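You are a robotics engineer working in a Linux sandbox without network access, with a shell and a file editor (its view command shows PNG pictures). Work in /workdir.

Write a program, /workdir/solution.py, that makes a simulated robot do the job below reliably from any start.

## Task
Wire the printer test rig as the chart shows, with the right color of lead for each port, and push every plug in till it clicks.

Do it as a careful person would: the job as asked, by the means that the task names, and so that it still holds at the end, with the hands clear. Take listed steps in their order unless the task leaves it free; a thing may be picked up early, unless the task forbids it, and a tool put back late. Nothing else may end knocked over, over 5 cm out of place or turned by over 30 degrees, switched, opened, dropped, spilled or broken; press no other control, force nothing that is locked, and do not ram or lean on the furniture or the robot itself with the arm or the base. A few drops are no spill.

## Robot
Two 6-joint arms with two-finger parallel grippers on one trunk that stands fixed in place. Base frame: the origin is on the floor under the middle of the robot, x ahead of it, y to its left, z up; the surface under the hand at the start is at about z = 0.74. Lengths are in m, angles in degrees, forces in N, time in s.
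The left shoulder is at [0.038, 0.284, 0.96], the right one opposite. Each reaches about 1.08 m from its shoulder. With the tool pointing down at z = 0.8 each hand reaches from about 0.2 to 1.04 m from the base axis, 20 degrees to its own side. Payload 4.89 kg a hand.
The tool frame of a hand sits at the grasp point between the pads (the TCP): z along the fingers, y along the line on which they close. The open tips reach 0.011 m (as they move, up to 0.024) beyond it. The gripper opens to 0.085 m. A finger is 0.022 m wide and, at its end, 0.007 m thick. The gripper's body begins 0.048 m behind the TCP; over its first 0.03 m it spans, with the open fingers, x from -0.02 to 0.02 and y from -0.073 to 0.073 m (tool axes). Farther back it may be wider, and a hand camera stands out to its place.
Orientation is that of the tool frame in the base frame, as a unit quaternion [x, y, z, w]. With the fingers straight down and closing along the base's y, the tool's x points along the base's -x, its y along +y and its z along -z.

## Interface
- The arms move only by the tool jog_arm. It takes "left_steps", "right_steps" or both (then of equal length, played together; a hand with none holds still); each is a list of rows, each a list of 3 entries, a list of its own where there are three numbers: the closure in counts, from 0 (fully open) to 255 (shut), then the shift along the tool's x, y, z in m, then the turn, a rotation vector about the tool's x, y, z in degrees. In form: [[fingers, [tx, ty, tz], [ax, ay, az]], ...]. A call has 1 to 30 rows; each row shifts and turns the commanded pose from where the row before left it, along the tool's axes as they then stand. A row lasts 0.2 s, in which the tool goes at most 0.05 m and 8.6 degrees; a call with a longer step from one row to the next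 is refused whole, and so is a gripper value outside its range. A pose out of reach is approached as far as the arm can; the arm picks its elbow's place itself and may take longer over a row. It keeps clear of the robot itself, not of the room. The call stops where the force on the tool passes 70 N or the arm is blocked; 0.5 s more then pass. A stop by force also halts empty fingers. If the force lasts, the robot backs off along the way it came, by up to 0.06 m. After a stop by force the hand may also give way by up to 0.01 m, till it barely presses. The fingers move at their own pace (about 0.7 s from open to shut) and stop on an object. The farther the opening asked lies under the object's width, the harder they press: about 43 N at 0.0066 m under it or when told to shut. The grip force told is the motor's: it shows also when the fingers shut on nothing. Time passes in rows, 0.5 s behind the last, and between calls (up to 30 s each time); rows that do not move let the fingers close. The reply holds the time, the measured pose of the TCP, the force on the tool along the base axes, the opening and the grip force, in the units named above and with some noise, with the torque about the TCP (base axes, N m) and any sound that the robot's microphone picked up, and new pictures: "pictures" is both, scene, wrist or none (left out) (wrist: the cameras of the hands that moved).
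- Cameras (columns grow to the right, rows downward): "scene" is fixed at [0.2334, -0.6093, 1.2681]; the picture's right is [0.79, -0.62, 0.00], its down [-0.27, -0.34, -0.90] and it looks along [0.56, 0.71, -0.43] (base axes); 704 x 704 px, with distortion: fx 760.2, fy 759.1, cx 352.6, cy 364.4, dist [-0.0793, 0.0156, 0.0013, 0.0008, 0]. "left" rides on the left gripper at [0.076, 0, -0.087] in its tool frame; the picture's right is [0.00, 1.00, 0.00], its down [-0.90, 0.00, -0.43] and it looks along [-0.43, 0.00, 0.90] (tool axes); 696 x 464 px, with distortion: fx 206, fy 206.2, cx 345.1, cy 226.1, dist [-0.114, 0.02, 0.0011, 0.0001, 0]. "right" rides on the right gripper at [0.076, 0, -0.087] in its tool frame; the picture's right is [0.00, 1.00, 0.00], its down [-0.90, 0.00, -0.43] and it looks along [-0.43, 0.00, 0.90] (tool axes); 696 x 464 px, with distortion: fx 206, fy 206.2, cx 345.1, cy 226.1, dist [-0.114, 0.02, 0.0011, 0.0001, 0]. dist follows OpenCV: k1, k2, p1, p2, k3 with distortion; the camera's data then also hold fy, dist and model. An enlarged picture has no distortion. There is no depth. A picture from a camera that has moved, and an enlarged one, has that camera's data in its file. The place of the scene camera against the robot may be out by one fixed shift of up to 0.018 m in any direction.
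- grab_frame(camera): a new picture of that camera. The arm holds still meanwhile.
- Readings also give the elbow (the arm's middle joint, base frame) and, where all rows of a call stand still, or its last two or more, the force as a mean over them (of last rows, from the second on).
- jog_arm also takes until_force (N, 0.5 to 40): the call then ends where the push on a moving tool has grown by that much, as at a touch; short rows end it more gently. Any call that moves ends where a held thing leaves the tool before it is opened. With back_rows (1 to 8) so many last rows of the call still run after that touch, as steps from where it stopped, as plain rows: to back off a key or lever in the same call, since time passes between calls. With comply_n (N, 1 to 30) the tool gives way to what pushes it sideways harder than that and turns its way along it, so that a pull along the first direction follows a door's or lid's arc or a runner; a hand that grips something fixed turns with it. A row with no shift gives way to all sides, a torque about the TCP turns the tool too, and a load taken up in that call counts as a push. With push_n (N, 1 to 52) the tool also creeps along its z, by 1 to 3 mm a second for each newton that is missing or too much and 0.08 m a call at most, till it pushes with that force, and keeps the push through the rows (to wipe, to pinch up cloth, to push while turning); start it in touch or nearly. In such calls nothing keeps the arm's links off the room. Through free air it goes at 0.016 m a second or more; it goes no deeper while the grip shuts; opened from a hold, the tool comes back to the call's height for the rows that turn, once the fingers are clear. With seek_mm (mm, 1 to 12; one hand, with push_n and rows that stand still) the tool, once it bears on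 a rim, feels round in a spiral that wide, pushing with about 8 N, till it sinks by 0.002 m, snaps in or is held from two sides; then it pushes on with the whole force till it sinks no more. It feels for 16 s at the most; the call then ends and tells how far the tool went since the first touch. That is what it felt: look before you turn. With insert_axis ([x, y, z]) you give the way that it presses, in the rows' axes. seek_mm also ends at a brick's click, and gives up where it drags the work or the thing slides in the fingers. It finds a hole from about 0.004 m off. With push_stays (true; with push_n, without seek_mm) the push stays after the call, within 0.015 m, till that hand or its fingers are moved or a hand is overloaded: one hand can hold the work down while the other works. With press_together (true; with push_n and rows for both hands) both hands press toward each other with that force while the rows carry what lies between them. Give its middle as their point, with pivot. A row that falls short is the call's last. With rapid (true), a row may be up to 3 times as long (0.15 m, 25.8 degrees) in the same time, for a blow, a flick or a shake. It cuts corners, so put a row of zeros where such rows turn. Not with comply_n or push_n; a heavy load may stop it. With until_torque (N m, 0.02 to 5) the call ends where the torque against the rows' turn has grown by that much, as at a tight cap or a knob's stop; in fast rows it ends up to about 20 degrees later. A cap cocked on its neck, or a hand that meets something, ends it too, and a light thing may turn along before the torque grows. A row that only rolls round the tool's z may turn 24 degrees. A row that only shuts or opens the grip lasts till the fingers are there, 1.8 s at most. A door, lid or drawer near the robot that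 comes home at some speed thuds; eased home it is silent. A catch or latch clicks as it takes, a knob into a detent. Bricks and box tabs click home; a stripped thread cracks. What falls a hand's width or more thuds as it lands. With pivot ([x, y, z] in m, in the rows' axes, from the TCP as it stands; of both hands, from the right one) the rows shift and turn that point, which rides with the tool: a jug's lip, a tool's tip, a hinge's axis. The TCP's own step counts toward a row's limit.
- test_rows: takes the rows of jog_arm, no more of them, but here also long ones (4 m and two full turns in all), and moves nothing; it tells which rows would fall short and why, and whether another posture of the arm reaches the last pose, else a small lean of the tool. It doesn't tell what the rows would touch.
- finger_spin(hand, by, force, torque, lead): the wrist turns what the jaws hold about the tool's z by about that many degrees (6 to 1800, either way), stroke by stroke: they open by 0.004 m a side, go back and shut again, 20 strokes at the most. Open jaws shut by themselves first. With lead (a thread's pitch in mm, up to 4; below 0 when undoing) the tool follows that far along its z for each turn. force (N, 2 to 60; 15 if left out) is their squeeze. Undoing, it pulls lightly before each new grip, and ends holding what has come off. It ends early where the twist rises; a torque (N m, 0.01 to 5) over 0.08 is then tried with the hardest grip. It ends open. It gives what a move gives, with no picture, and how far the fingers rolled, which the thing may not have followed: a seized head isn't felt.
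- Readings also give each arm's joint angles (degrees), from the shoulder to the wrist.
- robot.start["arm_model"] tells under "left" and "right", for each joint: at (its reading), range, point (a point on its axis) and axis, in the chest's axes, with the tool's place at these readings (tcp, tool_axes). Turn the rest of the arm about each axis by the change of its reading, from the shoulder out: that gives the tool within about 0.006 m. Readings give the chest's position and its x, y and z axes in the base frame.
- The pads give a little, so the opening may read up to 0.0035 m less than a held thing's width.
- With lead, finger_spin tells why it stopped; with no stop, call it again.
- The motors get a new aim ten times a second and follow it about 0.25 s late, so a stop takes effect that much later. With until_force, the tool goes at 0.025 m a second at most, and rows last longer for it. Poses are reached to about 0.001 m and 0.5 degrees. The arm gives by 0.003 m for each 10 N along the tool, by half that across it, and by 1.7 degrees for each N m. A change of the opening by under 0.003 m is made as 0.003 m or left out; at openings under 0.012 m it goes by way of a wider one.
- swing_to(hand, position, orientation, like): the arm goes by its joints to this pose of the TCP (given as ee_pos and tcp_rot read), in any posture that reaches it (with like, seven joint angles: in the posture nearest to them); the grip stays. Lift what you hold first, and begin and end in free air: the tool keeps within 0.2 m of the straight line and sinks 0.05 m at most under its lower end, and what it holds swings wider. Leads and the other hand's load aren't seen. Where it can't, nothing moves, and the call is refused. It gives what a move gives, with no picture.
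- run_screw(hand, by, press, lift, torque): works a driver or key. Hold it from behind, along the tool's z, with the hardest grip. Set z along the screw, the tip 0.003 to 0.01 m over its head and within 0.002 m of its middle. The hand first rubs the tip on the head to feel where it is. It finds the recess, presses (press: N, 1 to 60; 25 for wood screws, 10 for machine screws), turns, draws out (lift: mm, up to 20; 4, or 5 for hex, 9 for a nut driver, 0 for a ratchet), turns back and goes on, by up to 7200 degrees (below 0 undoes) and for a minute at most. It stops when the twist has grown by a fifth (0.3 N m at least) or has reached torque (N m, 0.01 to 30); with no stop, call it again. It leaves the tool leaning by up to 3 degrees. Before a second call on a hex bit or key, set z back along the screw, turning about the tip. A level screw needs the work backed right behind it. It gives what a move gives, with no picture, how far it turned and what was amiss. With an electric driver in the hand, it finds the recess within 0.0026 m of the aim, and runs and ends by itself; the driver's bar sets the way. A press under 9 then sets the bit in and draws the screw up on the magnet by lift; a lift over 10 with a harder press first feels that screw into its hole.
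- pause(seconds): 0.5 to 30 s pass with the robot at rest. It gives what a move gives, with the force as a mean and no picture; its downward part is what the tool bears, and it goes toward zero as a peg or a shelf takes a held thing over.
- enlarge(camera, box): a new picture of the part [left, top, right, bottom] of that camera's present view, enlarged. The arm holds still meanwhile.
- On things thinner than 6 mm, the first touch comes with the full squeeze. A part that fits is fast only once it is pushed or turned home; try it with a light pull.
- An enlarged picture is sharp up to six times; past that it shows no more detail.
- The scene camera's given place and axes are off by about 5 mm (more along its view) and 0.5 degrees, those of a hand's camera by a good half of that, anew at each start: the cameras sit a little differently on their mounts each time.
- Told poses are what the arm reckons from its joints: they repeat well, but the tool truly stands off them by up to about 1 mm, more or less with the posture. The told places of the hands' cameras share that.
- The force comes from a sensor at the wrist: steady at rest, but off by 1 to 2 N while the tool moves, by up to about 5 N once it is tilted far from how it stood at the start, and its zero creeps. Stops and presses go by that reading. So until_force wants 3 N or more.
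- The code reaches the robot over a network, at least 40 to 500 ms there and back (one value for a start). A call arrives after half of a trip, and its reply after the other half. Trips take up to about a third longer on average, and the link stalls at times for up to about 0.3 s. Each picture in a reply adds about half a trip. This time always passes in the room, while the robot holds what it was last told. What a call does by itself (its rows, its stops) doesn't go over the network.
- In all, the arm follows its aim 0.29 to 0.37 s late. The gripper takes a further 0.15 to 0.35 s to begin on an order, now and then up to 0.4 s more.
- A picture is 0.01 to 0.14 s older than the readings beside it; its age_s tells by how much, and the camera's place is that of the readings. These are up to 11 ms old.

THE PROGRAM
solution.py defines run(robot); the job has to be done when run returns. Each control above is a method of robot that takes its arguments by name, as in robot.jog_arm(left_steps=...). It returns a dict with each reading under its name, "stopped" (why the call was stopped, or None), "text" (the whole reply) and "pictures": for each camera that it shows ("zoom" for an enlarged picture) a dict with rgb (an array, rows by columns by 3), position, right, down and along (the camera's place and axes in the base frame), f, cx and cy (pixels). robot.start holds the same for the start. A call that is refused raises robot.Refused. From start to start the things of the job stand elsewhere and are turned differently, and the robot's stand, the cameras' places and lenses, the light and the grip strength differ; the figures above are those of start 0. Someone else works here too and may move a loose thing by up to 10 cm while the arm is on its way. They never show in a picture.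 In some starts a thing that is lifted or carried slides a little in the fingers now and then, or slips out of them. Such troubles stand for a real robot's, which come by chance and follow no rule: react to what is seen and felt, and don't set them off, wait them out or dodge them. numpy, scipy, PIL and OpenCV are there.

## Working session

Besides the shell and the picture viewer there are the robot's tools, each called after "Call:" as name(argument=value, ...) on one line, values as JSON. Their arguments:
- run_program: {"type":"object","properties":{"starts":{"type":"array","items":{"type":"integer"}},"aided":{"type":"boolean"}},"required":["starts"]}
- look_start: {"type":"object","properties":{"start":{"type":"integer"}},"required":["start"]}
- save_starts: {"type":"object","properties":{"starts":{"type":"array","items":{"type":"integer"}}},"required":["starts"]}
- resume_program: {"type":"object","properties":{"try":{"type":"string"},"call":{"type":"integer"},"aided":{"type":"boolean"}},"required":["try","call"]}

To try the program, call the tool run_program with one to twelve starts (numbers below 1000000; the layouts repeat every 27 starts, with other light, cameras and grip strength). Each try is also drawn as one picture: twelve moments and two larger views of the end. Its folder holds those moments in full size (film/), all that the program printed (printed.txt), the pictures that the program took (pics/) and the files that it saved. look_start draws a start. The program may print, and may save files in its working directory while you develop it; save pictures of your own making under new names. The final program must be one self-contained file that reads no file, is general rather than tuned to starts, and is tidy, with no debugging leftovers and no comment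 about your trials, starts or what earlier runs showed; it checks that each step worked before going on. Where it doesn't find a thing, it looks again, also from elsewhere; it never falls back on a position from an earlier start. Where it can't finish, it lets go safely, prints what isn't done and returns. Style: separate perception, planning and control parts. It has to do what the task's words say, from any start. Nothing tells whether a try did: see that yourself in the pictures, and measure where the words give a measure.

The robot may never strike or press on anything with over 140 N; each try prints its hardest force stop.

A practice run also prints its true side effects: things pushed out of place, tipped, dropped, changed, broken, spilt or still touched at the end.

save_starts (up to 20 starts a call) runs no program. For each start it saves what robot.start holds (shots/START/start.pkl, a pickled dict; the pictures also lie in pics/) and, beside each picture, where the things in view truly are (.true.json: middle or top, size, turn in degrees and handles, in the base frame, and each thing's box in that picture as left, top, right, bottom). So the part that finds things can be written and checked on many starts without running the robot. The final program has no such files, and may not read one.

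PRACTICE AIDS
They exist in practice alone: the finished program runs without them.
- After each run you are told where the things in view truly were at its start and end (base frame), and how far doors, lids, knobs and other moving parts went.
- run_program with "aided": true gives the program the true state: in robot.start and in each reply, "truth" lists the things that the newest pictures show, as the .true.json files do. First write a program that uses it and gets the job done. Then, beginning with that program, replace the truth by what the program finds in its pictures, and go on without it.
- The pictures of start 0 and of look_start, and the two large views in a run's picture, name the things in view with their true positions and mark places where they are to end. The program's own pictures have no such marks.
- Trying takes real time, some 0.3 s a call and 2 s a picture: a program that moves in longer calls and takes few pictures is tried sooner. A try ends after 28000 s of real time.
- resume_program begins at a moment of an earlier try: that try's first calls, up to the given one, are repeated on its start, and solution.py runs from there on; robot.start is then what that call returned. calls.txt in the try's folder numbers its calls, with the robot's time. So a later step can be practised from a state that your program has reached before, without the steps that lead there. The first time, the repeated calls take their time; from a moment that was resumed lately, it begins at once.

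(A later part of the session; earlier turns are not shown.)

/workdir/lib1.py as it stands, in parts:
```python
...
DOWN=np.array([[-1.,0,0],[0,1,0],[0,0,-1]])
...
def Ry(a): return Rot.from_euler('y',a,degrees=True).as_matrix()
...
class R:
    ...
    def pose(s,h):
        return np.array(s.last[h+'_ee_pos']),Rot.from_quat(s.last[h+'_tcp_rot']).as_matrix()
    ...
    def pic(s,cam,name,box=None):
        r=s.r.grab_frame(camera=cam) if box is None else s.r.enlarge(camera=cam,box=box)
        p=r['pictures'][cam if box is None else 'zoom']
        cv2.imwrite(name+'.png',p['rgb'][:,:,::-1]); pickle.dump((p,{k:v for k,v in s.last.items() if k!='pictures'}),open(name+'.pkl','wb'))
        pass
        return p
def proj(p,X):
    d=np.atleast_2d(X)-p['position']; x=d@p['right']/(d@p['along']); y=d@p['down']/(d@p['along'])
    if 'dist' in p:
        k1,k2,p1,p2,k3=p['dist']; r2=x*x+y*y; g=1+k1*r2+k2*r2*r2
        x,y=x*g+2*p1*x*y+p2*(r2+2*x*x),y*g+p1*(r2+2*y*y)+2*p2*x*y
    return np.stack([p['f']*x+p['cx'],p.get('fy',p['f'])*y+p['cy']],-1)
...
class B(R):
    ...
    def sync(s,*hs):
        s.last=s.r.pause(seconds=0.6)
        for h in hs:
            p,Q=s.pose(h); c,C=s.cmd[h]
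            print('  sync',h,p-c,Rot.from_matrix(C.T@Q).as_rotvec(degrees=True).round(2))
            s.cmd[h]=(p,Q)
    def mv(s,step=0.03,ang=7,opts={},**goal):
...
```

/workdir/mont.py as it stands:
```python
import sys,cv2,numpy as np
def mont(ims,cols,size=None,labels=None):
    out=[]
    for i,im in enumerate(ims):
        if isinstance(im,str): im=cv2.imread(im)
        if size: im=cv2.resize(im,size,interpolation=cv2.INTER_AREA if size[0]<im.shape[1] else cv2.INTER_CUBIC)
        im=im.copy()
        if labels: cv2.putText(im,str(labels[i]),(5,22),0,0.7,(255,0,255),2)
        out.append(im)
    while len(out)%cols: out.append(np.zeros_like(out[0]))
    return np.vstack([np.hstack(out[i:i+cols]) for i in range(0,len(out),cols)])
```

View /workdir/v/a.jpg

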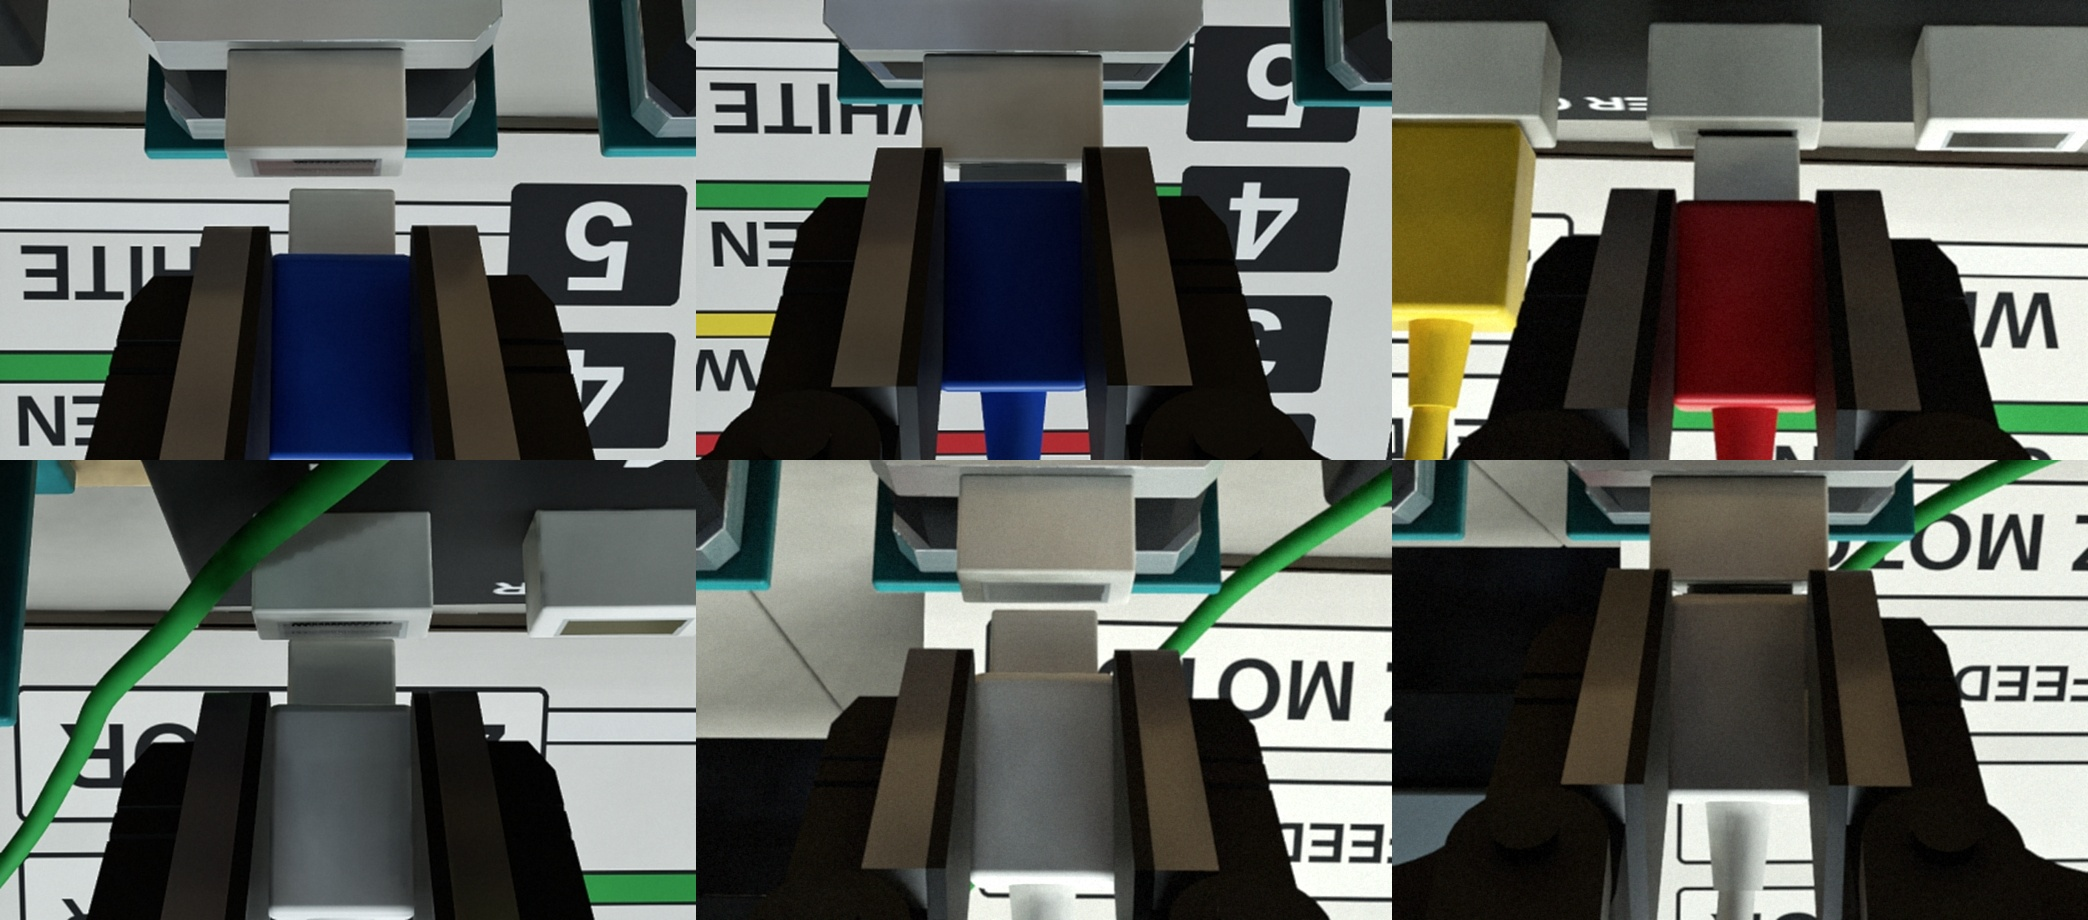

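```bash
cd /workdir; cat >> lib1.py <<'E'
def tile(s,h,name,pts):
    p=dict(s.r.start['pictures'][h]); P,Q=s.pose(h)
    Q0=Rot.from_quat(s.r.start[h+'_tcp_rot']).as_matrix(); P0=np.array(s.r.start[h+'_ee_pos'])
    T=Q@Q0.T
    p.update(position=P+T@(p['position']-P0),right=T@p['right'],down=T@p['down'],along=T@p['along'])
    uv=proj(p,np.array(pts)); lo=np.maximum(uv.min(0),0); hi=np.minimum(uv.max(0),[695,463])
    rep=s.r.enlarge(camera=h,box=[int(lo[0]),int(lo[1]),int(hi[0]),int(hi[1])]); z=rep['pictures']['zoom']
    cv2.imwrite(name+'.png',z['rgb'][:,:,::-1]); pickle.dump((z,{k:v for k,v in s.last.items() if k!='pictures'},rep.get('truth')),open(name+'.pkl','wb'))
    return z
B.tile=tile
E
cat lib1.py > solution.py; cat >> solution.py <<'E'
def run(robot):
    r=B(robot)
    r.mv(left=([0.78,0.22,0.97],DOWN),right=([0.78,-0.16,0.97],DOWN),step=0.04)
    r.sync('left','right')
    for h,y in (('left',0.22),('right',-0.16)):
        r.tile(h,'o'+h,[[x,y+d,0.74] for x in (0.62,0.95) for d in (-0.21,0.21)])
    Rm=Ry(-40)@DOWN
    r.mv(left=([0.74,0.22,1.0],Rm),right=([0.74,-0.05,1.0],Rm),step=0.04)
    r.sync('left','right')
    r.tile('right','chart',[[x,0.02+d,z] for x,z in ((0.93,0.74),(1.08,1.0)) for d in (-0.27,0.27)])
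    r.pic('left','wide')
E
```

```text
(no output)
```

Call:
run_program(starts=[1,2,3,4,5,6,7,8,9,10,11,12], aided=true)

```text
start 1: the program ran to its end; ended at 7 s after 8 calls; force stops 0; side effects: none; picture: runs/007_start1/film.png
truly, at the start (base frame, m): motor lead middle [0.664, 0.022, 0.743]; motor plug middle [0.671, 0.245, 0.746], turned 0.0 degrees; motor plug middle [0.642, -0.201, 0.746], turned 172.0 degrees; motor lead middle [0.719, 0.006, 0.743]; motor plug middle [0.723, 0.229, 0.746], turned -1.0 degrees; motor plug middle [0.715, -0.218, 0.746], turned 179.0 degrees; motor lead middle [0.63, 0.138, 0.743]; motor plug middle [0.617, 0.361, 0.746], turned 3.0 degrees; motor plug middle [0.64, -0.085, 0.746], turned 180.0 degrees; motor lead middle [0.753, 0.036, 0.743]; motor plug middle [0.757, 0.259, 0.746], turned -1.0 degrees; motor plug middle [0.748, -0.188, 0.746], turned 179.0 degrees; motor lead middle [0.685, 0.16, 0.743]; motor plug middle [0.68, 0.383, 0.746], turned 1.0 degrees; motor plug middle [0.689, -0.063, 0.746], turned -179.0 degrees; servo middle [0.712, -0.31, 0.749], turned -84.0 degrees
truly, at the end (base frame, m): motor lead middle [0.664, 0.022, 0.743]; motor plug middle [0.671, 0.245, 0.746], turned 0.0 degrees; motor plug middle [0.642, -0.201, 0.746], turned 172.0 degrees; motor lead middle [0.719, 0.006, 0.743]; motor plug middle [0.723, 0.229, 0.746], turned -1.0 degrees; motor plug middle [0.715, -0.218, 0.746], turned 179.0 degrees; motor lead middle [0.63, 0.138, 0.743]; motor plug middle [0.617, 0.361, 0.746], turned 3.0 degrees; motor plug middle [0.64, -0.085, 0.746], turned 180.0 degrees; motor lead middle [0.753, 0.036, 0.743]; motor plug middle [0.757, 0.259, 0.746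], turned -1.0 degrees; motor plug middle [0.748, -0.188, 0.746], turned 179.0 degrees; motor lead middle [0.685, 0.16, 0.743]; motor plug middle [0.68, 0.383, 0.746], turned 1.0 degrees; motor plug middle [0.689, -0.063, 0.746], turned -179.0 degrees; knurled nut middle [0.74, 0.43, 0.747], turned -90.0 degrees
mv left [0.78 0.22 0.97] err [-0.0002 -0.0001  0.0003] 0.26 t 2.1 F [0.1, -0.3, -0.2] J [5.2, 36.7, 0.0, 66.3, 102.8, 90.1, 5.2] 0.0851
mv right [ 0.78 -0.16  0.97] err [-0.0001 -0.0003 -0.0001] 0.11 t 2.1 F [-0.4, 0.4, 0.7] J [9.7, 39.4, 0.0, 61.9, 101.1, 90.0, 9.7] 0.0851
  sync left [0.     0.0002 0.0001] [0. 0. 0.]
  sync right [ 0.     -0.0004  0.0001] [0. 0. 0.]
mv left [0.74 0.22 1.  ] err [0.0002 0.001  0.    ] 0.27 t 5.7 F [0.3, -0.1, -3.3] J [6.9, 21.2, 0.0, 105.6, 166.9, 94.4, 5.4] 0.0851
mv right [ 0.74 -0.05  1.  ] err [ 0.0003 -0.0005 -0.0003] 0.13 t 5.7 F [-0.4, -1.1, 1.0] J [23.1, 30.2, 0.0, 91.2, 159.1, 104.7, 18.1] 0.0851
  sync left [ 0.0006  0.0006 -0.0001] [ 0.11 -0.13 -0.04]
  sync right [0.0001 0.     0.    ] [-0.04 -0.13 -0.11]

start 2: the program ran to its end; ended at 10 s after 8 calls; force stops 0; side effects: none; picture: runs/007_start2/film.png
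truly, at the start (base frame, m): motor lead middle [0.652, -0.073, 0.744]; motor plug middle [0.686, 0.143, 0.746], turned -17.0 degrees; motor plug middle [0.677, -0.292, 0.746], turned -167.0 degrees; motor lead middle [0.731, -0.046, 0.743]; motor plug middle [0.731, 0.177, 0.746], turned 0.0 degrees; motor plug middle [0.731, -0.27, 0.746], turned 180.0 degrees; motor lead middle [0.634, -0.078, 0.743]; motor plug middle [0.629, 0.145, 0.746], turned 1.0 degrees; motor plug middle [0.64, -0.301, 0.746], turned -179.0 degrees; motor lead middle [0.762, -0.01, 0.743]; motor plug middle [0.762, 0.213, 0.746], turned 0.0 degrees; motor plug middle [0.762, -0.234, 0.746], turned 180.0 degrees; motor lead middle [0.685, -0.012, 0.743]; motor plug middle [0.669, 0.21, 0.746], turned 1.0 degrees; motor plug middle [0.694, -0.235, 0.746], turned 180.0 degrees; servo middle [0.712, -0.41, 0.749], turned -84.0 degrees
truly, at the end (base frame, m): motor lead middle [0.652, -0.073, 0.744]; motor plug middle [0.686, 0.143, 0.746], turned -17.0 degrees; motor plug middle [0.677, -0.292, 0.746], turned -167.0 degrees; motor lead middle [0.731, -0.046, 0.743]; motor plug middle [0.731, 0.177, 0.746], turned 0.0 degrees; motor plug middle [0.731, -0.27, 0.746], turned 180.0 degrees; motor lead middle [0.634, -0.078, 0.743]; motor plug middle [0.629, 0.145, 0.746], turned 1.0 degrees; motor plug middle [0.64, -0.301, 0.746], turned -179.0 degrees; motor lead middle [0.762, -0.01, 0.743]; motor plug middle [0.762, 0.213, 0.746], turned 0.0 degrees; motor plug middle [0.762, -0.234, 0.746], turned 180.0 degrees; motor lead middle [0.685, -0.012, 0.743]; motor plug middle [0.669, 0.21, 0.746], turned 1.0 degrees; motor plug middle [0.694, -0.235, 0.746], turned 180.0 degrees; knurled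 nut middle [0.74, 0.33, 0.747], turned -90.0 degrees
mv left [0.78 0.22 0.97] err [ 0.0001  0.     -0.0002] 0.11 t 3.1 F [-0.1, 0.4, -0.1] J [5.2, 36.6, 0.0, 66.6, 103.2, 90.0, 5.2] 0.0853
mv right [ 0.78 -0.16  0.97] err [ 0.     -0.0006  0.0002] 0.11 t 3.1 F [0.2, 0.2, -0.7] J [9.8, 39.3, 0.0, 62.0, 101.3, 90.1, 9.8] 0.0853
  sync left [ 0.     -0.0001 -0.0002] [0. 0. 0.]
  sync right [ 0.     -0.0006  0.0002] [0.11 0.   0.  ]
mv left [0.74 0.22 1.  ] err [-0.0005  0.0002  0.    ] 0.17 t 7.8 F [-1.6, -1.8, 0.4] J [7.1, 21.2, 0.0, 105.5, 166.4, 94.6, 5.4] 0.0853
mv right [ 0.74 -0.05  1.  ] err [ 0.     -0.0007  0.0004] 0.26 t 7.8 F [2.0, 0.8, -0.2] J [23.0, 30.0, 0.0, 91.2, 158.8, 104.4, 18.1] 0.0853
  sync left [-0.0001  0.     -0.0001] [-0.11  0.23  0.04]
  sync right [-0.0001 -0.0008  0.0006] [-0.32  0.01  0.12]

start 3: the program ran to its end; ended at 7 s after 8 calls; force stops 0; side effects: none; picture: runs/007_start3/film.png
truly, at the start (base frame, m): motor lead middle [0.703, -0.084, 0.743]; motor plug middle [0.709, 0.139, 0.746], turned -2.0 degrees; motor plug middle [0.695, -0.308, 0.746], turned 178.0 degrees; motor lead middle [0.778, -0.07, 0.743]; motor plug middle [0.792, 0.153, 0.746], turned -5.0 degrees; motor plug middle [0.767, -0.294, 0.746], turned 177.0 degrees; motor lead middle [0.7, -0.007, 0.744]; motor plug middle [0.695, 0.216, 0.746], turned 0.0 degrees; motor plug middle [0.746, -0.222, 0.746], turned -154.0 degrees; motor lead middle [0.819, 0.039, 0.743]; motor plug middle [0.836, 0.262, 0.746], turned -4.0 degrees; motor plug middle [0.802, -0.184, 0.746], turned 176.0 degrees; motor lead middle [0.765, 0.039, 0.743]; motor plug middle [0.783, 0.261, 0.746], turned -12.0 degrees; motor plug middle [0.755, -0.184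, 0.746], turned 176.0 degrees; servo middle [0.762, -0.41, 0.749], turned -84.0 degrees
truly, at the end (base frame, m): motor lead middle [0.703, -0.084, 0.743]; motor plug middle [0.709, 0.139, 0.746], turned -2.0 degrees; motor plug middle [0.695, -0.308, 0.746], turned 178.0 degrees; motor lead middle [0.778, -0.07, 0.743]; motor plug middle [0.792, 0.153, 0.746], turned -5.0 degrees; motor plug middle [0.767, -0.294, 0.746], turned 177.0 degrees; motor lead middle [0.7, -0.007, 0.744]; motor plug middle [0.695, 0.216, 0.746], turned 0.0 degrees; motor plug middle [0.746, -0.222, 0.746], turned -154.0 degrees; motor lead middle [0.819, 0.039, 0.743]; motor plug middle [0.836, 0.262, 0.746], turned -4.0 degrees; motor plug middle [0.802, -0.184, 0.746], turned 176.0 degrees; motor lead middle [0.765, 0.039, 0.743]; motor plug middle [0.783, 0.261, 0.746], turned -12.0 degrees; motor plug middle [0.755, -0.184, 0.746], turned 176.0 degrees; knurled nut middle [0.79, 0.33, 0.747], turned -90.0 degrees
mv left [0.78 0.22 0.97] err [-0.0007  0.0002  0.001 ] 0.26 t 2.3 F [-0.6, -0.3, 0.2] J [5.2, 36.6, 0.0, 66.3, 102.7, 90.0, 5.1] 0.0853
mv right [ 0.78 -0.16  0.97] err [-0.0002  0.0004  0.0003] 0.36 t 2.3 F [-0.4, -0.3, 0.1] J [9.9, 39.4, 0.0, 61.7, 101.1, 90.2, 9.8] 0.0853
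  sync left [-0.0006  0.0003  0.0003] [0.   0.11 0.11]
  sync right [ 0.0001  0.0002 -0.0007] [ 0.11  0.   -0.11]
mv left [0.74 0.22 1.  ] err [ 0.0001 -0.0002 -0.0002] 0.35 t 5.5 F [0.4, 1.0, -1.0] J [7.0, 21.3, 0.0, 105.7, 166.9, 94.4, 5.4] 0.0853
mv right [ 0.74 -0.05  1.  ] err [ 0.0001 -0.0003  0.0003] 0.26 t 5.5 F [-0.9, -1.4, -3.1] J [23.2, 30.1, 0.0, 91.0, 158.7, 104.8, 18.0] 0.0853
  sync left [ 0.     -0.0003 -0.0002] [ 0.25 -0.13  0.03]
  sync right [0.0003 0.0003 0.0007] [ 0.18  0.01 -0.19]

start 4: the program ran to its end; ended at 8 s after 8 calls; force stops 0; side effects: none; picture: runs/007_start4/film.png
truly, at the start (base frame, m): motor lead middle [0.707, 0.047, 0.743]; motor plug middle [0.676, 0.262, 0.746], turned -8.0 degrees; motor plug middle [0.751, -0.168, 0.746], turned 179.0 degrees; motor lead middle [0.709, 0.054, 0.744]; motor plug middle [0.741, 0.274, 0.746], turned -7.0 degrees; motor plug middle [0.689, -0.168, 0.746], turned 179.0 degrees; motor lead middle [0.657, 0.132, 0.743]; motor plug middle [0.662, 0.355, 0.746], turned -2.0 degrees; motor plug middle [0.651, -0.092, 0.746], turned 179.0 degrees; motor lead middle [0.762, 0.121, 0.743]; motor plug middle [0.762, 0.344, 0.746], turned 0.0 degrees; motor plug middle [0.761, -0.103, 0.746], turned -180.0 degrees; motor lead middle [0.7, 0.211, 0.743]; motor plug middle [0.697, 0.434, 0.746], turned 2.0 degrees; motor plug middle [0.689, -0.011, 0.746], turned -178.0 degrees; servo middle [0.712, -0.26, 0.749], turned -84.0 degrees
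truly, at the end (base frame, m): motor lead middle [0.707, 0.047, 0.743]; motor plug middle [0.676, 0.262, 0.746], turned -8.0 degrees; motor plug middle [0.751, -0.168, 0.746], turned 179.0 degrees; motor lead middle [0.709, 0.054, 0.744]; motor plug middle [0.741, 0.274, 0.746], turned -7.0 degrees; motor plug middle [0.689, -0.168, 0.746], turned 179.0 degrees; motor lead middle [0.657, 0.132, 0.743]; motor plug middle [0.662, 0.355, 0.746], turned -2.0 degrees; motor plug middle [0.651, -0.092, 0.746], turned 179.0 degrees; motor lead middle [0.762, 0.121, 0.743]; motor plug middle [0.762, 0.344, 0.746], turned 0.0 degrees; motor plug middle [0.761, -0.103, 0.746], turned -180.0 degrees; motor lead middle [0.7, 0.211, 0.743]; motor plug middle [0.697, 0.434, 0.746], turned 2.0 degrees; motor plug middle [0.689, -0.011, 0.746], turned -178.0 degrees; servo middle [0.712, -0.26, 0.749], turned -84.0 degrees
mv left [0.78 0.22 0.97] err [-0.0003 -0.0002 -0.0006] 0.0 t 2.2 F [-0.1, 0.2, 0.2] J [5.2, 36.6, 0.0, 66.6, 103.2, 90.0, 5.2] 0.0853
mv right [ 0.78 -0.16  0.97] err [ 0.0005 -0.0001 -0.0006] 0.11 t 2.2 F [-0.1, -0.2, -0.2] J [9.8, 39.5, 0.0, 61.8, 101.1, 89.9, 9.8] 0.0853
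  sync left [ 0.     -0.0002  0.0002] [ 0.   -0.11  0.  ]
  sync right [ 0.      0.     -0.0004] [-0.11  0.    0.  ]
mv left [0.74 0.22 1.  ] err [-0.0004  0.     -0.0002] 0.26 t 6.1 F [0.0, 1.5, 0.3] J [7.1, 21.2, 0.0, 105.4, 166.3, 94.6, 5.4] 0.0853
mv right [ 0.74 -0.05  1.  ] err [ 0.0003  0.0001 -0.0002] 0.34 t 6.1 F [0.1, -0.4, -2.1] J [23.3, 30.2, 0.0, 90.9, 158.7, 105.0, 18.1] 0.0853
  sync left [-0.0002 -0.0002 -0.0003] [-0.11  0.23  0.04]
  sync right [ 0.0005 -0.0001 -0.0001] [ 0.32  0.01 -0.12]

start 5: the program ran to its end; ended at 8 s after 8 calls; force stops 0; side effects: none; picture: runs/007_start5/film.png
truly, at the start (base frame, m): motor lead middle [0.702, -0.106, 0.743]; motor plug middle [0.669, 0.111, 0.746], turned -7.0 degrees; motor plug middle [0.751, -0.322, 0.746], turned -173.0 degrees; motor lead middle [0.718, -0.079, 0.743]; motor plug middle [0.729, 0.144, 0.746], turned -2.0 degrees; motor plug middle [0.701, -0.301, 0.746], turned 180.0 degrees; motor lead middle [0.652, 0.064, 0.743]; motor plug middle [0.656, 0.287, 0.746], turned -1.0 degrees; motor plug middle [0.647, -0.16, 0.746], turned 179.0 degrees; motor lead middle [0.756, -0.027, 0.743]; motor plug middle [0.758, 0.196, 0.746], turned -1.0 degrees; motor plug middle [0.753, -0.251, 0.746], turned 180.0 degrees; motor lead middle [0.702, 0.043, 0.744]; motor plug middle [0.715, 0.266, 0.746], turned -5.0 degrees; motor plug middle [0.679, -0.179, 0.746], turned 175.0 degrees; servo middle [0.712, -0.41, 0.749], turned -84.0 degrees
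truly, at the end (base frame, m): motor lead middle [0.702, -0.106, 0.743]; motor plug middle [0.669, 0.111, 0.746], turned -7.0 degrees; motor plug middle [0.751, -0.322, 0.746], turned -173.0 degrees; motor lead middle [0.718, -0.079, 0.743]; motor plug middle [0.729, 0.144, 0.746], turned -2.0 degrees; motor plug middle [0.701, -0.301, 0.746], turned 180.0 degrees; motor lead middle [0.652, 0.064, 0.743]; motor plug middle [0.656, 0.287, 0.746], turned -1.0 degrees; motor plug middle [0.647, -0.16, 0.746], turned 179.0 degrees; motor lead middle [0.756, -0.027, 0.743]; motor plug middle [0.758, 0.196, 0.746], turned -1.0 degrees; motor plug middle [0.753, -0.251, 0.746], turned 180.0 degrees; motor lead middle [0.702, 0.043, 0.744]; motor plug middle [0.715, 0.266, 0.746], turned -5.0 degrees; motor plug middle [0.679, -0.179, 0.746], turned 175.0 degrees; knurled nut middle [0.74, 0.33, 0.747], turned -90.0 degrees
mv left [0.78 0.22 0.97] err [-0.0004  0.0003  0.0008] 0.11 t 2.3 F [-0.4, -0.4, 0.7] J [5.2, 36.6, 0.0, 66.4, 102.8, 90.0, 5.1] 0.085
mv right [ 0.78 -0.16  0.97] err [ 0.     -0.0001  0.0006] 0.16 t 2.3 F [-0.5, -0.4, -0.3] J [9.8, 39.4, 0.0, 61.8, 101.0, 90.0, 9.8] 0.085
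  sync left [ 0.      0.0005 -0.0001] [0. 0. 0.]
  sync right [-0.0002 -0.0004  0.0002] [0. 0. 0.]
mv left [0.74 0.22 1.  ] err [-0.0002 -0.0002  0.0005] 0.33 t 5.8 F [1.4, -0.4, -0.1] J [7.0, 21.2, 0.0, 105.7, 167.0, 94.4, 5.4] 0.085
mv right [ 0.74 -0.05  1.  ] err [0.0009 0.     0.    ] 0.26 t 5.8 F [1.1, -0.2, 1.1] J [23.1, 30.2, 0.0, 91.1, 159.0, 104.4, 18.2] 0.085
  sync left [ 0.0002 -0.0005  0.0005] [ 0.11 -0.24 -0.04]
  sync right [0.0009 0.0001 0.0001] [-0.18  0.01  0.19]

start 6: the program ran to its end; ended at 7 s after 8 calls; force stops 0; side effects: none; picture: runs/007_start6/film.png
truly, at the start (base frame, m): motor lead middle [0.685, -0.015, 0.743]; motor plug middle [0.679, 0.209, 0.746], turned 1.0 degrees; motor plug middle [0.691, -0.238, 0.746], turned -179.0 degrees; motor lead middle [0.73, 0.004, 0.743]; motor plug middle [0.721, 0.227, 0.746], turned 5.0 degrees; motor plug middle [0.731, -0.22, 0.746], turned 180.0 degrees; motor lead middle [0.628, 0.072, 0.743]; motor plug middle [0.616, 0.295, 0.746], turned 3.0 degrees; motor plug middle [0.64, -0.152, 0.746], turned -177.0 degrees; motor lead middle [0.748, 0.06, 0.743]; motor plug middle [0.739, 0.283, 0.746], turned 8.0 degrees; motor plug middle [0.756, -0.163, 0.746], turned -178.0 degrees; motor lead middle [0.695, 0.135, 0.743]; motor plug middle [0.686, 0.359, 0.746], turned 2.0 degrees; motor plug middle [0.703, -0.088, 0.746], turned -178.0 degrees; servo middle [0.712, -0.36, 0.749], turned -84.0 degrees
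truly, at the end (base frame, m): motor lead middle [0.685, -0.015, 0.743]; motor plug middle [0.679, 0.209, 0.746], turned 1.0 degrees; motor plug middle [0.691, -0.238, 0.746], turned -179.0 degrees; motor lead middle [0.73, 0.004, 0.743]; motor plug middle [0.721, 0.227, 0.746], turned 5.0 degrees; motor plug middle [0.731, -0.22, 0.746], turned 180.0 degrees; motor lead middle [0.628, 0.072, 0.743]; motor plug middle [0.616, 0.295, 0.746], turned 3.0 degrees; motor plug middle [0.64, -0.152, 0.746], turned -177.0 degrees; motor lead middle [0.748, 0.06, 0.743]; motor plug middle [0.739, 0.283, 0.746], turned 8.0 degrees; motor plug middle [0.756, -0.163, 0.746], turned -178.0 degrees; motor lead middle [0.695, 0.135, 0.743]; motor plug middle [0.686, 0.359, 0.746], turned 2.0 degrees; motor plug middle [0.703, -0.088, 0.746], turned -178.0 degrees; knurled nut middle [0.74, 0.38, 0.747], turned -90.0 degrees
mv left [0.78 0.22 0.97] err [-0.0003  0.0003  0.0001] 0.16 t 1.8 F [-0.2, -0.1, 0.1] J [5.2, 36.6, 0.0, 66.4, 102.9, 90.0, 5.1] 0.0853
mv right [ 0.78 -0.16  0.97] err [-0.0005  0.0009 -0.0001] 0.28 t 1.8 F [-0.3, 0.1, 0.4] J [9.9, 39.4, 0.0, 61.7, 101.0, 90.0, 9.9] 0.0853
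  sync left [-0.0004  0.0003  0.0001] [0.   0.   0.11]
  sync right [-0.0007  0.0007 -0.0001] [0.   0.   0.11]
mv left [0.74 0.22 1.  ] err [ 0.0002 -0.0001  0.0005] 0.12 t 5.3 F [1.3, 1.3, 0.8] J [7.0, 21.2, 0.0, 105.4, 166.5, 94.4, 5.4] 0.0853
mv right [ 0.74 -0.05  1.  ] err [-0.0002 -0.0009 -0.0001] 0.28 t 5.3 F [0.1, 0.6, -3.0] J [23.1, 30.1, 0.0, 91.1, 158.7, 104.5, 18.2] 0.0853
  sync left [ 0.0005 -0.0004  0.0002] [ 0.11  0.12 -0.04]
  sync right [ 0.     -0.0007  0.    ] [0.04 0.23 0.11]

start 7: the program ran to its end; ended at 7 s after 8 calls; force stops 0; side effects: none; picture: runs/007_start7/film.png
truly, at the start (base frame, m): motor lead middle [0.67, -0.015, 0.743]; motor plug middle [0.678, 0.208, 0.746], turned -2.0 degrees; motor plug middle [0.661, -0.239, 0.746], turned 178.0 degrees; motor lead middle [0.731, 0.054, 0.743]; motor plug middle [0.731, 0.277, 0.746], turned 0.0 degrees; motor plug middle [0.731, -0.17, 0.746], turned 180.0 degrees; motor lead middle [0.647, 0.094, 0.743]; motor plug middle [0.656, 0.317, 0.746], turned -3.0 degrees; motor plug middle [0.637, -0.129, 0.746], turned 177.0 degrees; motor lead middle [0.749, 0.113, 0.743]; motor plug middle [0.741, 0.336, 0.746], turned 2.0 degrees; motor plug middle [0.755, -0.11, 0.746], turned -178.0 degrees; motor lead middle [0.708, 0.121, 0.743]; motor plug middle [0.706, 0.345, 0.746], turned 1.0 degrees; motor plug middle [0.71, -0.102, 0.746], turned -179.0 degrees; knurled nut middle [0.74, 0.43, 0.747], turned -90.0 degrees
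truly, at the end (base frame, m): motor lead middle [0.67, -0.015, 0.743]; motor plug middle [0.678, 0.208, 0.746], turned -2.0 degrees; motor plug middle [0.661, -0.239, 0.746], turned 178.0 degrees; motor lead middle [0.731, 0.054, 0.743]; motor plug middle [0.731, 0.277, 0.746], turned 0.0 degrees; motor plug middle [0.731, -0.17, 0.746], turned 180.0 degrees; motor lead middle [0.647, 0.094, 0.743]; motor plug middle [0.656, 0.317, 0.746], turned -3.0 degrees; motor plug middle [0.637, -0.129, 0.746], turned 177.0 degrees; motor lead middle [0.749, 0.113, 0.743]; motor plug middle [0.741, 0.336, 0.746], turned 2.0 degrees; motor plug middle [0.755, -0.11, 0.746], turned -178.0 degrees; motor lead middle [0.708, 0.121, 0.743]; motor plug middle [0.706, 0.345, 0.746], turned 1.0 degrees; motor plug middle [0.71, -0.102, 0.746], turned -179.0 degrees; knurled nut middle [0.74, 0.43, 0.747], turned -90.0 degrees
mv left [0.78 0.22 0.97] err [0.0001 0.     0.0007] 0.16 t 1.9 F [-0.2, 0.5, -0.1] J [5.2, 36.7, 0.0, 66.3, 102.8, 90.0, 5.1] 0.085
mv right [ 0.78 -0.16  0.97] err [0.0009 0.0003 0.0005] 0.11 t 1.9 F [-0.5, 0.3, 0.7] J [9.8, 39.5, 0.0, 61.7, 101.1, 90.0, 9.9] 0.085
  sync left [ 0.0001  0.0003 -0.0003] [0. 0. 0.]
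  sync right [0.0004 0.0002 0.0002] [ 0.   -0.11  0.11]
mv left [0.74 0.22 1.  ] err [-0.0004  0.0004  0.0003] 0.38 t 5.5 F [0.7, -1.6, -2.0] J [7.0, 21.2, 0.0, 105.8, 167.2, 94.4, 5.3] 0.085
mv right [ 0.74 -0.05  1.  ] err [-0.001  -0.0006 -0.0003] 0.34 t 5.5 F [-1.9, -0.6, -1.0] J [23.2, 30.0, 0.0, 91.1, 158.5, 104.7, 18.0] 0.085
  sync left [0.0001 0.0002 0.0002] [ 0.15 -0.35  0.07]
  sync right [-0.0006 -0.0001 -0.0001] [-0.22 -0.13  0.08]

start 8: the program ran to its end; ended at 7 s after 8 calls; force stops 0; side effects: none; picture: runs/007_start8/film.png
truly, at the start (base frame, m): motor lead middle [0.719, -0.143, 0.743]; motor plug middle [0.722, 0.081, 0.746], turned -1.0 degrees; motor plug middle [0.716, -0.366, 0.746], turned 179.0 degrees; motor lead middle [0.781, -0.096, 0.743]; motor plug middle [0.781, 0.127, 0.746], turned 0.0 degrees; motor plug middle [0.781, -0.32, 0.746], turned 180.0 degrees; motor lead middle [0.685, -0.082, 0.743]; motor plug middle [0.686, 0.141, 0.746], turned -1.0 degrees; motor plug middle [0.682, -0.306, 0.746], turned 179.0 degrees; motor lead middle [0.812, -0.06, 0.743]; motor plug middle [0.812, 0.163, 0.746], turned 0.0 degrees; motor plug middle [0.812, -0.284, 0.746], turned 180.0 degrees; motor lead middle [0.744, -0.012, 0.743]; motor plug middle [0.752, 0.211, 0.746], turned -2.0 degrees; motor plug middle [0.736, -0.235, 0.746], turned 178.0 degrees; servo middle [0.762, -0.46, 0.749], turned -84.0 degrees
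truly, at the end (base frame, m): motor lead middle [0.719, -0.143, 0.743]; motor plug middle [0.722, 0.081, 0.746], turned -1.0 degrees; motor plug middle [0.716, -0.366, 0.746], turned 179.0 degrees; motor lead middle [0.781, -0.096, 0.743]; motor plug middle [0.781, 0.127, 0.746], turned 0.0 degrees; motor plug middle [0.781, -0.32, 0.746], turned 180.0 degrees; motor lead middle [0.685, -0.082, 0.743]; motor plug middle [0.686, 0.141, 0.746], turned -1.0 degrees; motor plug middle [0.682, -0.306, 0.746], turned 179.0 degrees; motor lead middle [0.812, -0.06, 0.743]; motor plug middle [0.812, 0.163, 0.746], turned 0.0 degrees; motor plug middle [0.812, -0.284, 0.746], turned 180.0 degrees; motor lead middle [0.744, -0.012, 0.743]; motor plug middle [0.752, 0.211, 0.746], turned -2.0 degrees; motor plug middle [0.736, -0.235, 0.746], turned 178.0 degrees; knurled nut middle [0.79, 0.28, 0.747], turned -90.0 degrees
mv left [0.78 0.22 0.97] err [-0.0004  0.0004  0.    ] 0.11 t 2.1 F [-0.8, -0.3, 0.1] J [5.2, 36.6, 0.0, 66.5, 102.9, 90.0, 5.2] 0.085
mv right [ 0.78 -0.16  0.97] err [ 0.0002  0.0008 -0.0004] 0.11 t 2.1 F [-0.5, -0.1, -1.0] J [9.8, 39.4, 0.0, 61.9, 101.2, 90.0, 9.9] 0.085
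  sync left [-0.0002  0.0004  0.0005] [0. 0. 0.]
  sync right [-0.0001  0.0005 -0.0004] [0. 0. 0.]
mv left [0.74 0.22 1.  ] err [-0.0001 -0.0007  0.0003] 0.21 t 5.6 F [-1.3, -0.1, 1.0] J [7.2, 21.3, 0.0, 105.5, 166.7, 94.6, 5.4] 0.085
mv right [ 0.74 -0.05  1.  ] err [-0.0004 -0.0001  0.0004] 0.18 t 5.6 F [-0.7, -0.7, 0.3] J [23.2, 30.1, 0.0, 91.1, 158.9, 104.8, 18.2] 0.085
  sync left [ 0.0001 -0.0007  0.    ] [-0.07 -0.13  0.15]
  sync right [-0.0002 -0.0004  0.0006] [ 0.04 -0.24  0.11]

start 9: the program ran to its end; ended at 7 s after 8 calls; force stops 0; side effects: none; picture: runs/007_start9/film.png
truly, at the start (base frame, m): motor lead middle [0.719, 0.033, 0.743]; motor plug middle [0.727, 0.256, 0.746], turned -2.0 degrees; motor plug middle [0.71, -0.191, 0.746], turned 178.0 degrees; motor lead middle [0.793, 0.028, 0.743]; motor plug middle [0.782, 0.251, 0.746], turned 3.0 degrees; motor plug middle [0.806, -0.195, 0.746], turned -174.0 degrees; motor lead middle [0.682, 0.004, 0.743]; motor plug middle [0.686, 0.228, 0.746], turned -1.0 degrees; motor plug middle [0.677, -0.219, 0.746], turned 179.0 degrees; motor lead middle [0.812, 0.09, 0.743]; motor plug middle [0.812, 0.313, 0.746], turned 0.0 degrees; motor plug middle [0.812, -0.134, 0.746], turned -180.0 degrees; motor lead middle [0.743, 0.118, 0.743]; motor plug middle [0.738, 0.341, 0.746], turned 1.0 degrees; motor plug middle [0.748, -0.106, 0.746], turned -179.0 degrees; knurled nut middle [0.79, 0.43, 0.747], turned -90.0 degrees
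truly, at the end (base frame, m): motor lead middle [0.719, 0.033, 0.743]; motor plug middle [0.727, 0.256, 0.746], turned -2.0 degrees; motor plug middle [0.71, -0.191, 0.746], turned 178.0 degrees; motor lead middle [0.793, 0.028, 0.743]; motor plug middle [0.782, 0.251, 0.746], turned 3.0 degrees; motor plug middle [0.806, -0.195, 0.746], turned -174.0 degrees; motor lead middle [0.682, 0.004, 0.743]; motor plug middle [0.686, 0.228, 0.746], turned -1.0 degrees; motor plug middle [0.677, -0.219, 0.746], turned 179.0 degrees; motor lead middle [0.812, 0.09, 0.743]; motor plug middle [0.812, 0.313, 0.746], turned 0.0 degrees; motor plug middle [0.812, -0.134, 0.746], turned -180.0 degrees; motor lead middle [0.743, 0.118, 0.743]; motor plug middle [0.738, 0.341, 0.746], turned 1.0 degrees; motor plug middle [0.748, -0.106, 0.746], turned -179.0 degrees; knurled nut middle [0.79, 0.43, 0.747], turned -90.0 degrees
mv left [0.78 0.22 0.97] err [-0.001  -0.001  -0.0004] 0.28 t 2.1 F [0.2, -0.6, -0.1] J [5.3, 36.7, 0.0, 66.5, 102.9, 90.1, 5.4] 0.0851
mv right [ 0.78 -0.16  0.97] err [0.0003 0.0006 0.0002] 0.28 t 2.1 F [-0.1, -0.4, 0.0] J [9.8, 39.5, 0.0, 61.6, 100.9, 90.0, 9.9] 0.0851
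  sync left [-0.0008 -0.0005 -0.0006] [ 0.    0.11 -0.11]
  sync right [ 0.0002  0.0004 -0.0003] [0.   0.   0.11]
mv left [0.74 0.22 1.  ] err [0.0002 0.0007 0.0003] 0.27 t 5.7 F [-1.3, -0.1, 0.6] J [6.9, 21.3, 0.0, 105.6, 166.9, 94.4, 5.2] 0.0851
mv right [ 0.74 -0.05  1.  ] err [-0.001   0.0008  0.0002] 0.16 t 5.7 F [2.4, 0.3, -0.2] J [23.2, 30.1, 0.0, 91.2, 158.9, 104.5, 18.1] 0.0851
  sync left [0.0003 0.0006 0.0002] [ 0.15 -0.35  0.07]
  sync right [-0.0008  0.0003  0.0003] [-0.15  0.01 -0.07]

start 10: the program ran to its end; ended at 7 s after 8 calls; force stops 0; side effects: none; picture: runs/007_start10/film.png
truly, at the start (base frame, m): motor lead middle [0.66, -0.011, 0.743]; motor plug middle [0.67, 0.212, 0.746], turned -4.0 degrees; motor plug middle [0.653, -0.235, 0.746], turned 178.0 degrees; motor lead middle [0.731, 0.054, 0.743]; motor plug middle [0.731, 0.277, 0.746], turned 0.0 degrees; motor plug middle [0.731, -0.17, 0.746], turned 180.0 degrees; motor lead middle [0.655, 0.151, 0.743]; motor plug middle [0.673, 0.374, 0.746], turned -5.0 degrees; motor plug middle [0.64, -0.071, 0.746], turned 176.0 degrees; motor lead middle [0.762, 0.09, 0.743]; motor plug middle [0.762, 0.313, 0.746], turned 0.0 degrees; motor plug middle [0.762, -0.134, 0.746], turned 180.0 degrees; motor lead middle [0.697, 0.084, 0.743]; motor plug middle [0.694, 0.308, 0.746], turned 1.0 degrees; motor plug middle [0.698, -0.139, 0.746], turned -179.0 degrees; knurled nut middle [0.74, 0.43, 0.747], turned -90.0 degrees
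truly, at the end (base frame, m): motor lead middle [0.66, -0.011, 0.743]; motor plug middle [0.67, 0.212, 0.746], turned -4.0 degrees; motor plug middle [0.653, -0.235, 0.746], turned 178.0 degrees; motor lead middle [0.731, 0.054, 0.743]; motor plug middle [0.731, 0.277, 0.746], turned 0.0 degrees; motor plug middle [0.731, -0.17, 0.746], turned 180.0 degrees; motor lead middle [0.655, 0.151, 0.743]; motor plug middle [0.673, 0.374, 0.746], turned -5.0 degrees; motor plug middle [0.64, -0.071, 0.746], turned 176.0 degrees; motor lead middle [0.762, 0.09, 0.743]; motor plug middle [0.762, 0.313, 0.746], turned 0.0 degrees; motor plug middle [0.762, -0.134, 0.746], turned 180.0 degrees; motor lead middle [0.697, 0.084, 0.743]; motor plug middle [0.694, 0.308, 0.746], turned 1.0 degrees; motor plug middle [0.698, -0.139, 0.746], turned -179.0 degrees; knurled nut middle [0.74, 0.43, 0.747], turned -90.0 degrees
mv left [0.78 0.22 0.97] err [ 0.     -0.0004  0.0007] 0.16 t 2.1 F [-0.3, -0.2, 1.0] J [5.2, 36.7, 0.0, 66.2, 102.8, 90.0, 5.2] 0.0852
mv right [ 0.78 -0.16  0.97] err [0.0002 0.0005 0.0004] 0.11 t 2.1 F [0.8, -0.1, 0.6] J [9.8, 39.4, 0.0, 61.7, 101.1, 89.9, 9.8] 0.0852
  sync left [ 0.0002 -0.0002 -0.0002] [0. 0. 0.]
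  sync right [ 0.0002  0.0004 -0.0002] [0. 0. 0.]
mv left [0.74 0.22 1.  ] err [-0.0003 -0.0002 -0.0004] 0.27 t 5.5 F [1.0, 1.2, 0.6] J [7.1, 21.3, 0.0, 105.7, 166.9, 94.5, 5.3] 0.0852
mv right [ 0.74 -0.05  1.  ] err [-0.0001 -0.0006 -0.0003] 0.26 t 5.5 F [2.8, -0.9, -0.2] J [23.1, 30.1, 0.0, 91.1, 158.7, 104.7, 18.2] 0.0852
  sync left [-0.0002  0.     -0.0002] [ 0.04 -0.13  0.11]
  sync right [-0.0001 -0.0003  0.    ] [-0.04  0.12 -0.11]

start 11: the program ran to its end; ended at 7 s after 8 calls; force stops 0; side effects: none; picture: runs/007_start11/film.png
truly, at the start (base frame, m): motor lead middle [0.721, 0.118, 0.743]; motor plug middle [0.731, 0.341, 0.746], turned -2.0 degrees; motor plug middle [0.711, -0.105, 0.746], turned 177.0 degrees; motor lead middle [0.762, -0.029, 0.743]; motor plug middle [0.774, 0.193, 0.746], turned 0.0 degrees; motor plug middle [0.733, -0.251, 0.746], turned 175.0 degrees; motor lead middle [0.704, 0.049, 0.743]; motor plug middle [0.71, 0.272, 0.746], turned -2.0 degrees; motor plug middle [0.696, -0.174, 0.746], turned 178.0 degrees; motor lead middle [0.797, 0.056, 0.743]; motor plug middle [0.791, 0.279, 0.746], turned 3.0 degrees; motor plug middle [0.798, -0.168, 0.746], turned -179.0 degrees; motor lead middle [0.752, 0.04, 0.743]; motor plug middle [0.75, 0.263, 0.746], turned 0.0 degrees; motor plug middle [0.767, -0.183, 0.746], turned -169.0 degrees; knurled nut middle [0.79, 0.38, 0.747], turned -90.0 degrees
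truly, at the end (base frame, m): motor lead middle [0.721, 0.118, 0.743]; motor plug middle [0.731, 0.341, 0.746], turned -2.0 degrees; motor plug middle [0.711, -0.105, 0.746], turned 177.0 degrees; motor lead middle [0.762, -0.029, 0.743]; motor plug middle [0.774, 0.193, 0.746], turned 0.0 degrees; motor plug middle [0.733, -0.251, 0.746], turned 175.0 degrees; motor lead middle [0.704, 0.049, 0.743]; motor plug middle [0.71, 0.272, 0.746], turned -2.0 degrees; motor plug middle [0.696, -0.174, 0.746], turned 178.0 degrees; motor lead middle [0.797, 0.056, 0.743]; motor plug middle [0.791, 0.279, 0.746], turned 3.0 degrees; motor plug middle [0.798, -0.168, 0.746], turned -179.0 degrees; motor lead middle [0.752, 0.04, 0.743]; motor plug middle [0.75, 0.263, 0.746], turned 0.0 degrees; motor plug middle [0.767, -0.183, 0.746], turned -169.0 degrees; knurled nut middle [0.79, 0.38, 0.747], turned -90.0 degrees
mv left [0.78 0.22 0.97] err [-0.0003 -0.0005  0.0001] 0.26 t 2.1 F [0.2, 0.7, 0.0] J [5.2, 36.6, 0.0, 66.5, 103.0, 90.0, 5.4] 0.0853
mv right [ 0.78 -0.16  0.97] err [ 0.0001  0.0004 -0.0001] 0.26 t 2.1 F [-0.3, 1.1, -0.5] J [9.8, 39.4, 0.0, 61.7, 101.0, 90.0, 9.8] 0.0853
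  sync left [-0.0002 -0.0005 -0.0001] [ 0.    0.   -0.23]
  sync right [-0.0001  0.0001 -0.0001] [0. 0. 0.]
mv left [0.74 0.22 1.  ] err [-0.0001  0.001   0.0007] 0.26 t 5.7 F [1.5, 1.0, -0.8] J [6.8, 21.1, 0.0, 105.6, 166.6, 94.1, 5.2] 0.0853
mv right [ 0.74 -0.05  1.  ] err [-0.0006 -0.0006  0.0003] 0.35 t 5.7 F [-1.8, 0.6, 1.1] J [23.1, 30.0, 0.0, 91.4, 159.3, 104.5, 18.1] 0.0853
  sync left [0.0001 0.0008 0.0005] [0.25 0.01 0.03]
  sync right [-0.0006 -0.0006  0.0001] [-0.11 -0.24  0.04]

start 12: the program ran to its end; ended at 10 s after 8 calls; force stops 0; side effects: none; picture: runs/007_start12/film.png
truly, at the start (base frame, m): motor lead middle [0.719, 0.042, 0.743]; motor plug middle [0.746, 0.263, 0.746], turned -12.0 degrees; motor plug middle [0.721, -0.181, 0.746], turned -175.0 degrees; motor lead middle [0.781, 0.054, 0.743]; motor plug middle [0.781, 0.277, 0.746], turned 0.0 degrees; motor plug middle [0.781, -0.17, 0.746], turned 180.0 degrees; motor lead middle [0.693, 0.164, 0.743]; motor plug middle [0.693, 0.388, 0.746], turned 0.0 degrees; motor plug middle [0.693, -0.059, 0.746], turned 180.0 degrees; motor lead middle [0.813, 0.15, 0.743]; motor plug middle [0.829, 0.373, 0.746], turned -4.0 degrees; motor plug middle [0.797, -0.072, 0.746], turned 176.0 degrees; motor lead middle [0.724, 0.081, 0.744]; motor plug middle [0.668, 0.295, 0.746], turned 9.0 degrees; motor plug middle [0.735, -0.133, 0.746], turned 161.0 degrees; servo middle [0.762, -0.31, 0.749], turned -84.0 degrees
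truly, at the end (base frame, m): motor lead middle [0.719, 0.042, 0.743]; motor plug middle [0.746, 0.263, 0.746], turned -12.0 degrees; motor plug middle [0.721, -0.181, 0.746], turned -175.0 degrees; motor lead middle [0.781, 0.054, 0.743]; motor plug middle [0.781, 0.277, 0.746], turned 0.0 degrees; motor plug middle [0.781, -0.17, 0.746], turned 180.0 degrees; motor lead middle [0.693, 0.164, 0.743]; motor plug middle [0.693, 0.388, 0.746], turned 0.0 degrees; motor plug middle [0.693, -0.059, 0.746], turned 180.0 degrees; motor lead middle [0.813, 0.15, 0.743]; motor plug middle [0.829, 0.373, 0.746], turned -4.0 degrees; motor plug middle [0.797, -0.072, 0.746], turned 176.0 degrees; motor lead middle [0.724, 0.081, 0.744]; motor plug middle [0.668, 0.295, 0.746], turned 9.0 degrees; motor plug middle [0.735, -0.133, 0.746], turned 161.0 degrees; knurled nut middle [0.79, 0.43, 0.747], turned -90.0 degrees
mv left [0.78 0.22 0.97] err [ 0.0001  0.0005 -0.0003] 0.16 t 2.1 F [0.8, 0.0, -0.1] J [5.2, 36.7, 0.0, 66.5, 103.1, 90.0, 5.1] 0.0851
mv right [ 0.78 -0.16  0.97] err [-0.0001  0.0002 -0.0001] 0.2 t 2.1 F [-0.1, -0.1, -0.4] J [9.8, 39.4, 0.0, 61.9, 101.1, 90.0, 9.9] 0.0851
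  sync left [0.     0.0005 0.    ] [0.   0.   0.11]
  sync right [-0.0003  0.0001  0.0001] [0.   0.   0.11]
mv left [0.74 0.22 1.  ] err [-0.0003 -0.0008  0.0003] 0.4 t 7.0 F [-0.2, 2.0, -1.7] J [7.2, 21.3, 0.0, 105.5, 166.7, 94.8, 5.7] 0.0851
mv right [ 0.74 -0.05  1.  ] err [ 0.0002 -0.0001  0.    ] 0.18 t 7.0 F [0.3, -0.1, -0.5] J [23.1, 30.1, 0.0, 91.2, 159.1, 104.6, 18.0] 0.0851
  sync left [ 0.     -0.0008  0.0001] [-0.25 -0.13 -0.03]
  sync right [ 0.0004 -0.0003  0.0001] [-0.04 -0.24 -0.11]
```

```bash
cd /workdir; ls runs
```

```text
003_start0
004_start0
005_start0
006_start0
007_start1
007_start10
007_start11
007_start12
007_start2
007_start3
007_start4
007_start5
007_start6
007_start7
007_start8
007_start9
```

```bash
cd /workdir; for i in 1 2 3 4 5 6 7 8 9 10 11 12; do echo $i $(stat -c %y runs/007_start$i/{solution.py,oleft.pkl,wide.pkl,film.png} | cut -c12-19); done; stat -c '%y %n' runs/006_start0/o?.pkl | cut -c12-; python3 -c "
from mont import *
I=[3,4,8,12]
cv2.imwrite('v/a.jpg',mont([f'runs/007_start{i}/{n}.png' for i in I for n in ['oright','oleft','chart']],3,(640,423)))
"
```

```text
1 10:17:10 10:17:16 10:17:26 00:00:00
2 10:17:55 10:18:03 10:18:15 00:00:00
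3 10:17:11 10:17:17 10:17:27 00:00:00
4 10:17:11 10:17:18 10:17:28 00:00:00
5 10:17:11 10:17:17 10:17:27 00:00:00
6 10:17:56 10:18:02 10:18:12 00:00:00
7 10:17:50 10:17:56 10:18:06 00:00:00
8 10:18:38 10:18:43 10:18:51 00:00:00
9 10:18:38 10:18:43 10:18:52 00:00:00
10 10:18:33 10:18:39 10:18:47 00:00:00
11 10:18:38 10:18:44 10:18:52 00:00:00
12 10:17:56 10:18:03 10:18:15 00:00:00
09:56:34.801128641 +0000 runs/006_start0/o0.pkl
09:59:34.480475142 +0000 runs/006_start0/o1.pkl
10:02:17.140644013 +0000 runs/006_start0/o2.pkl
10:05:54.951318312 +0000 runs/006_start0/o3.pkl
10:09:38.990008976 +0000 runs/006_start0/o4.pkl
10:12:22.306819334 +0000 runs/006_start0/o5.pkl
```

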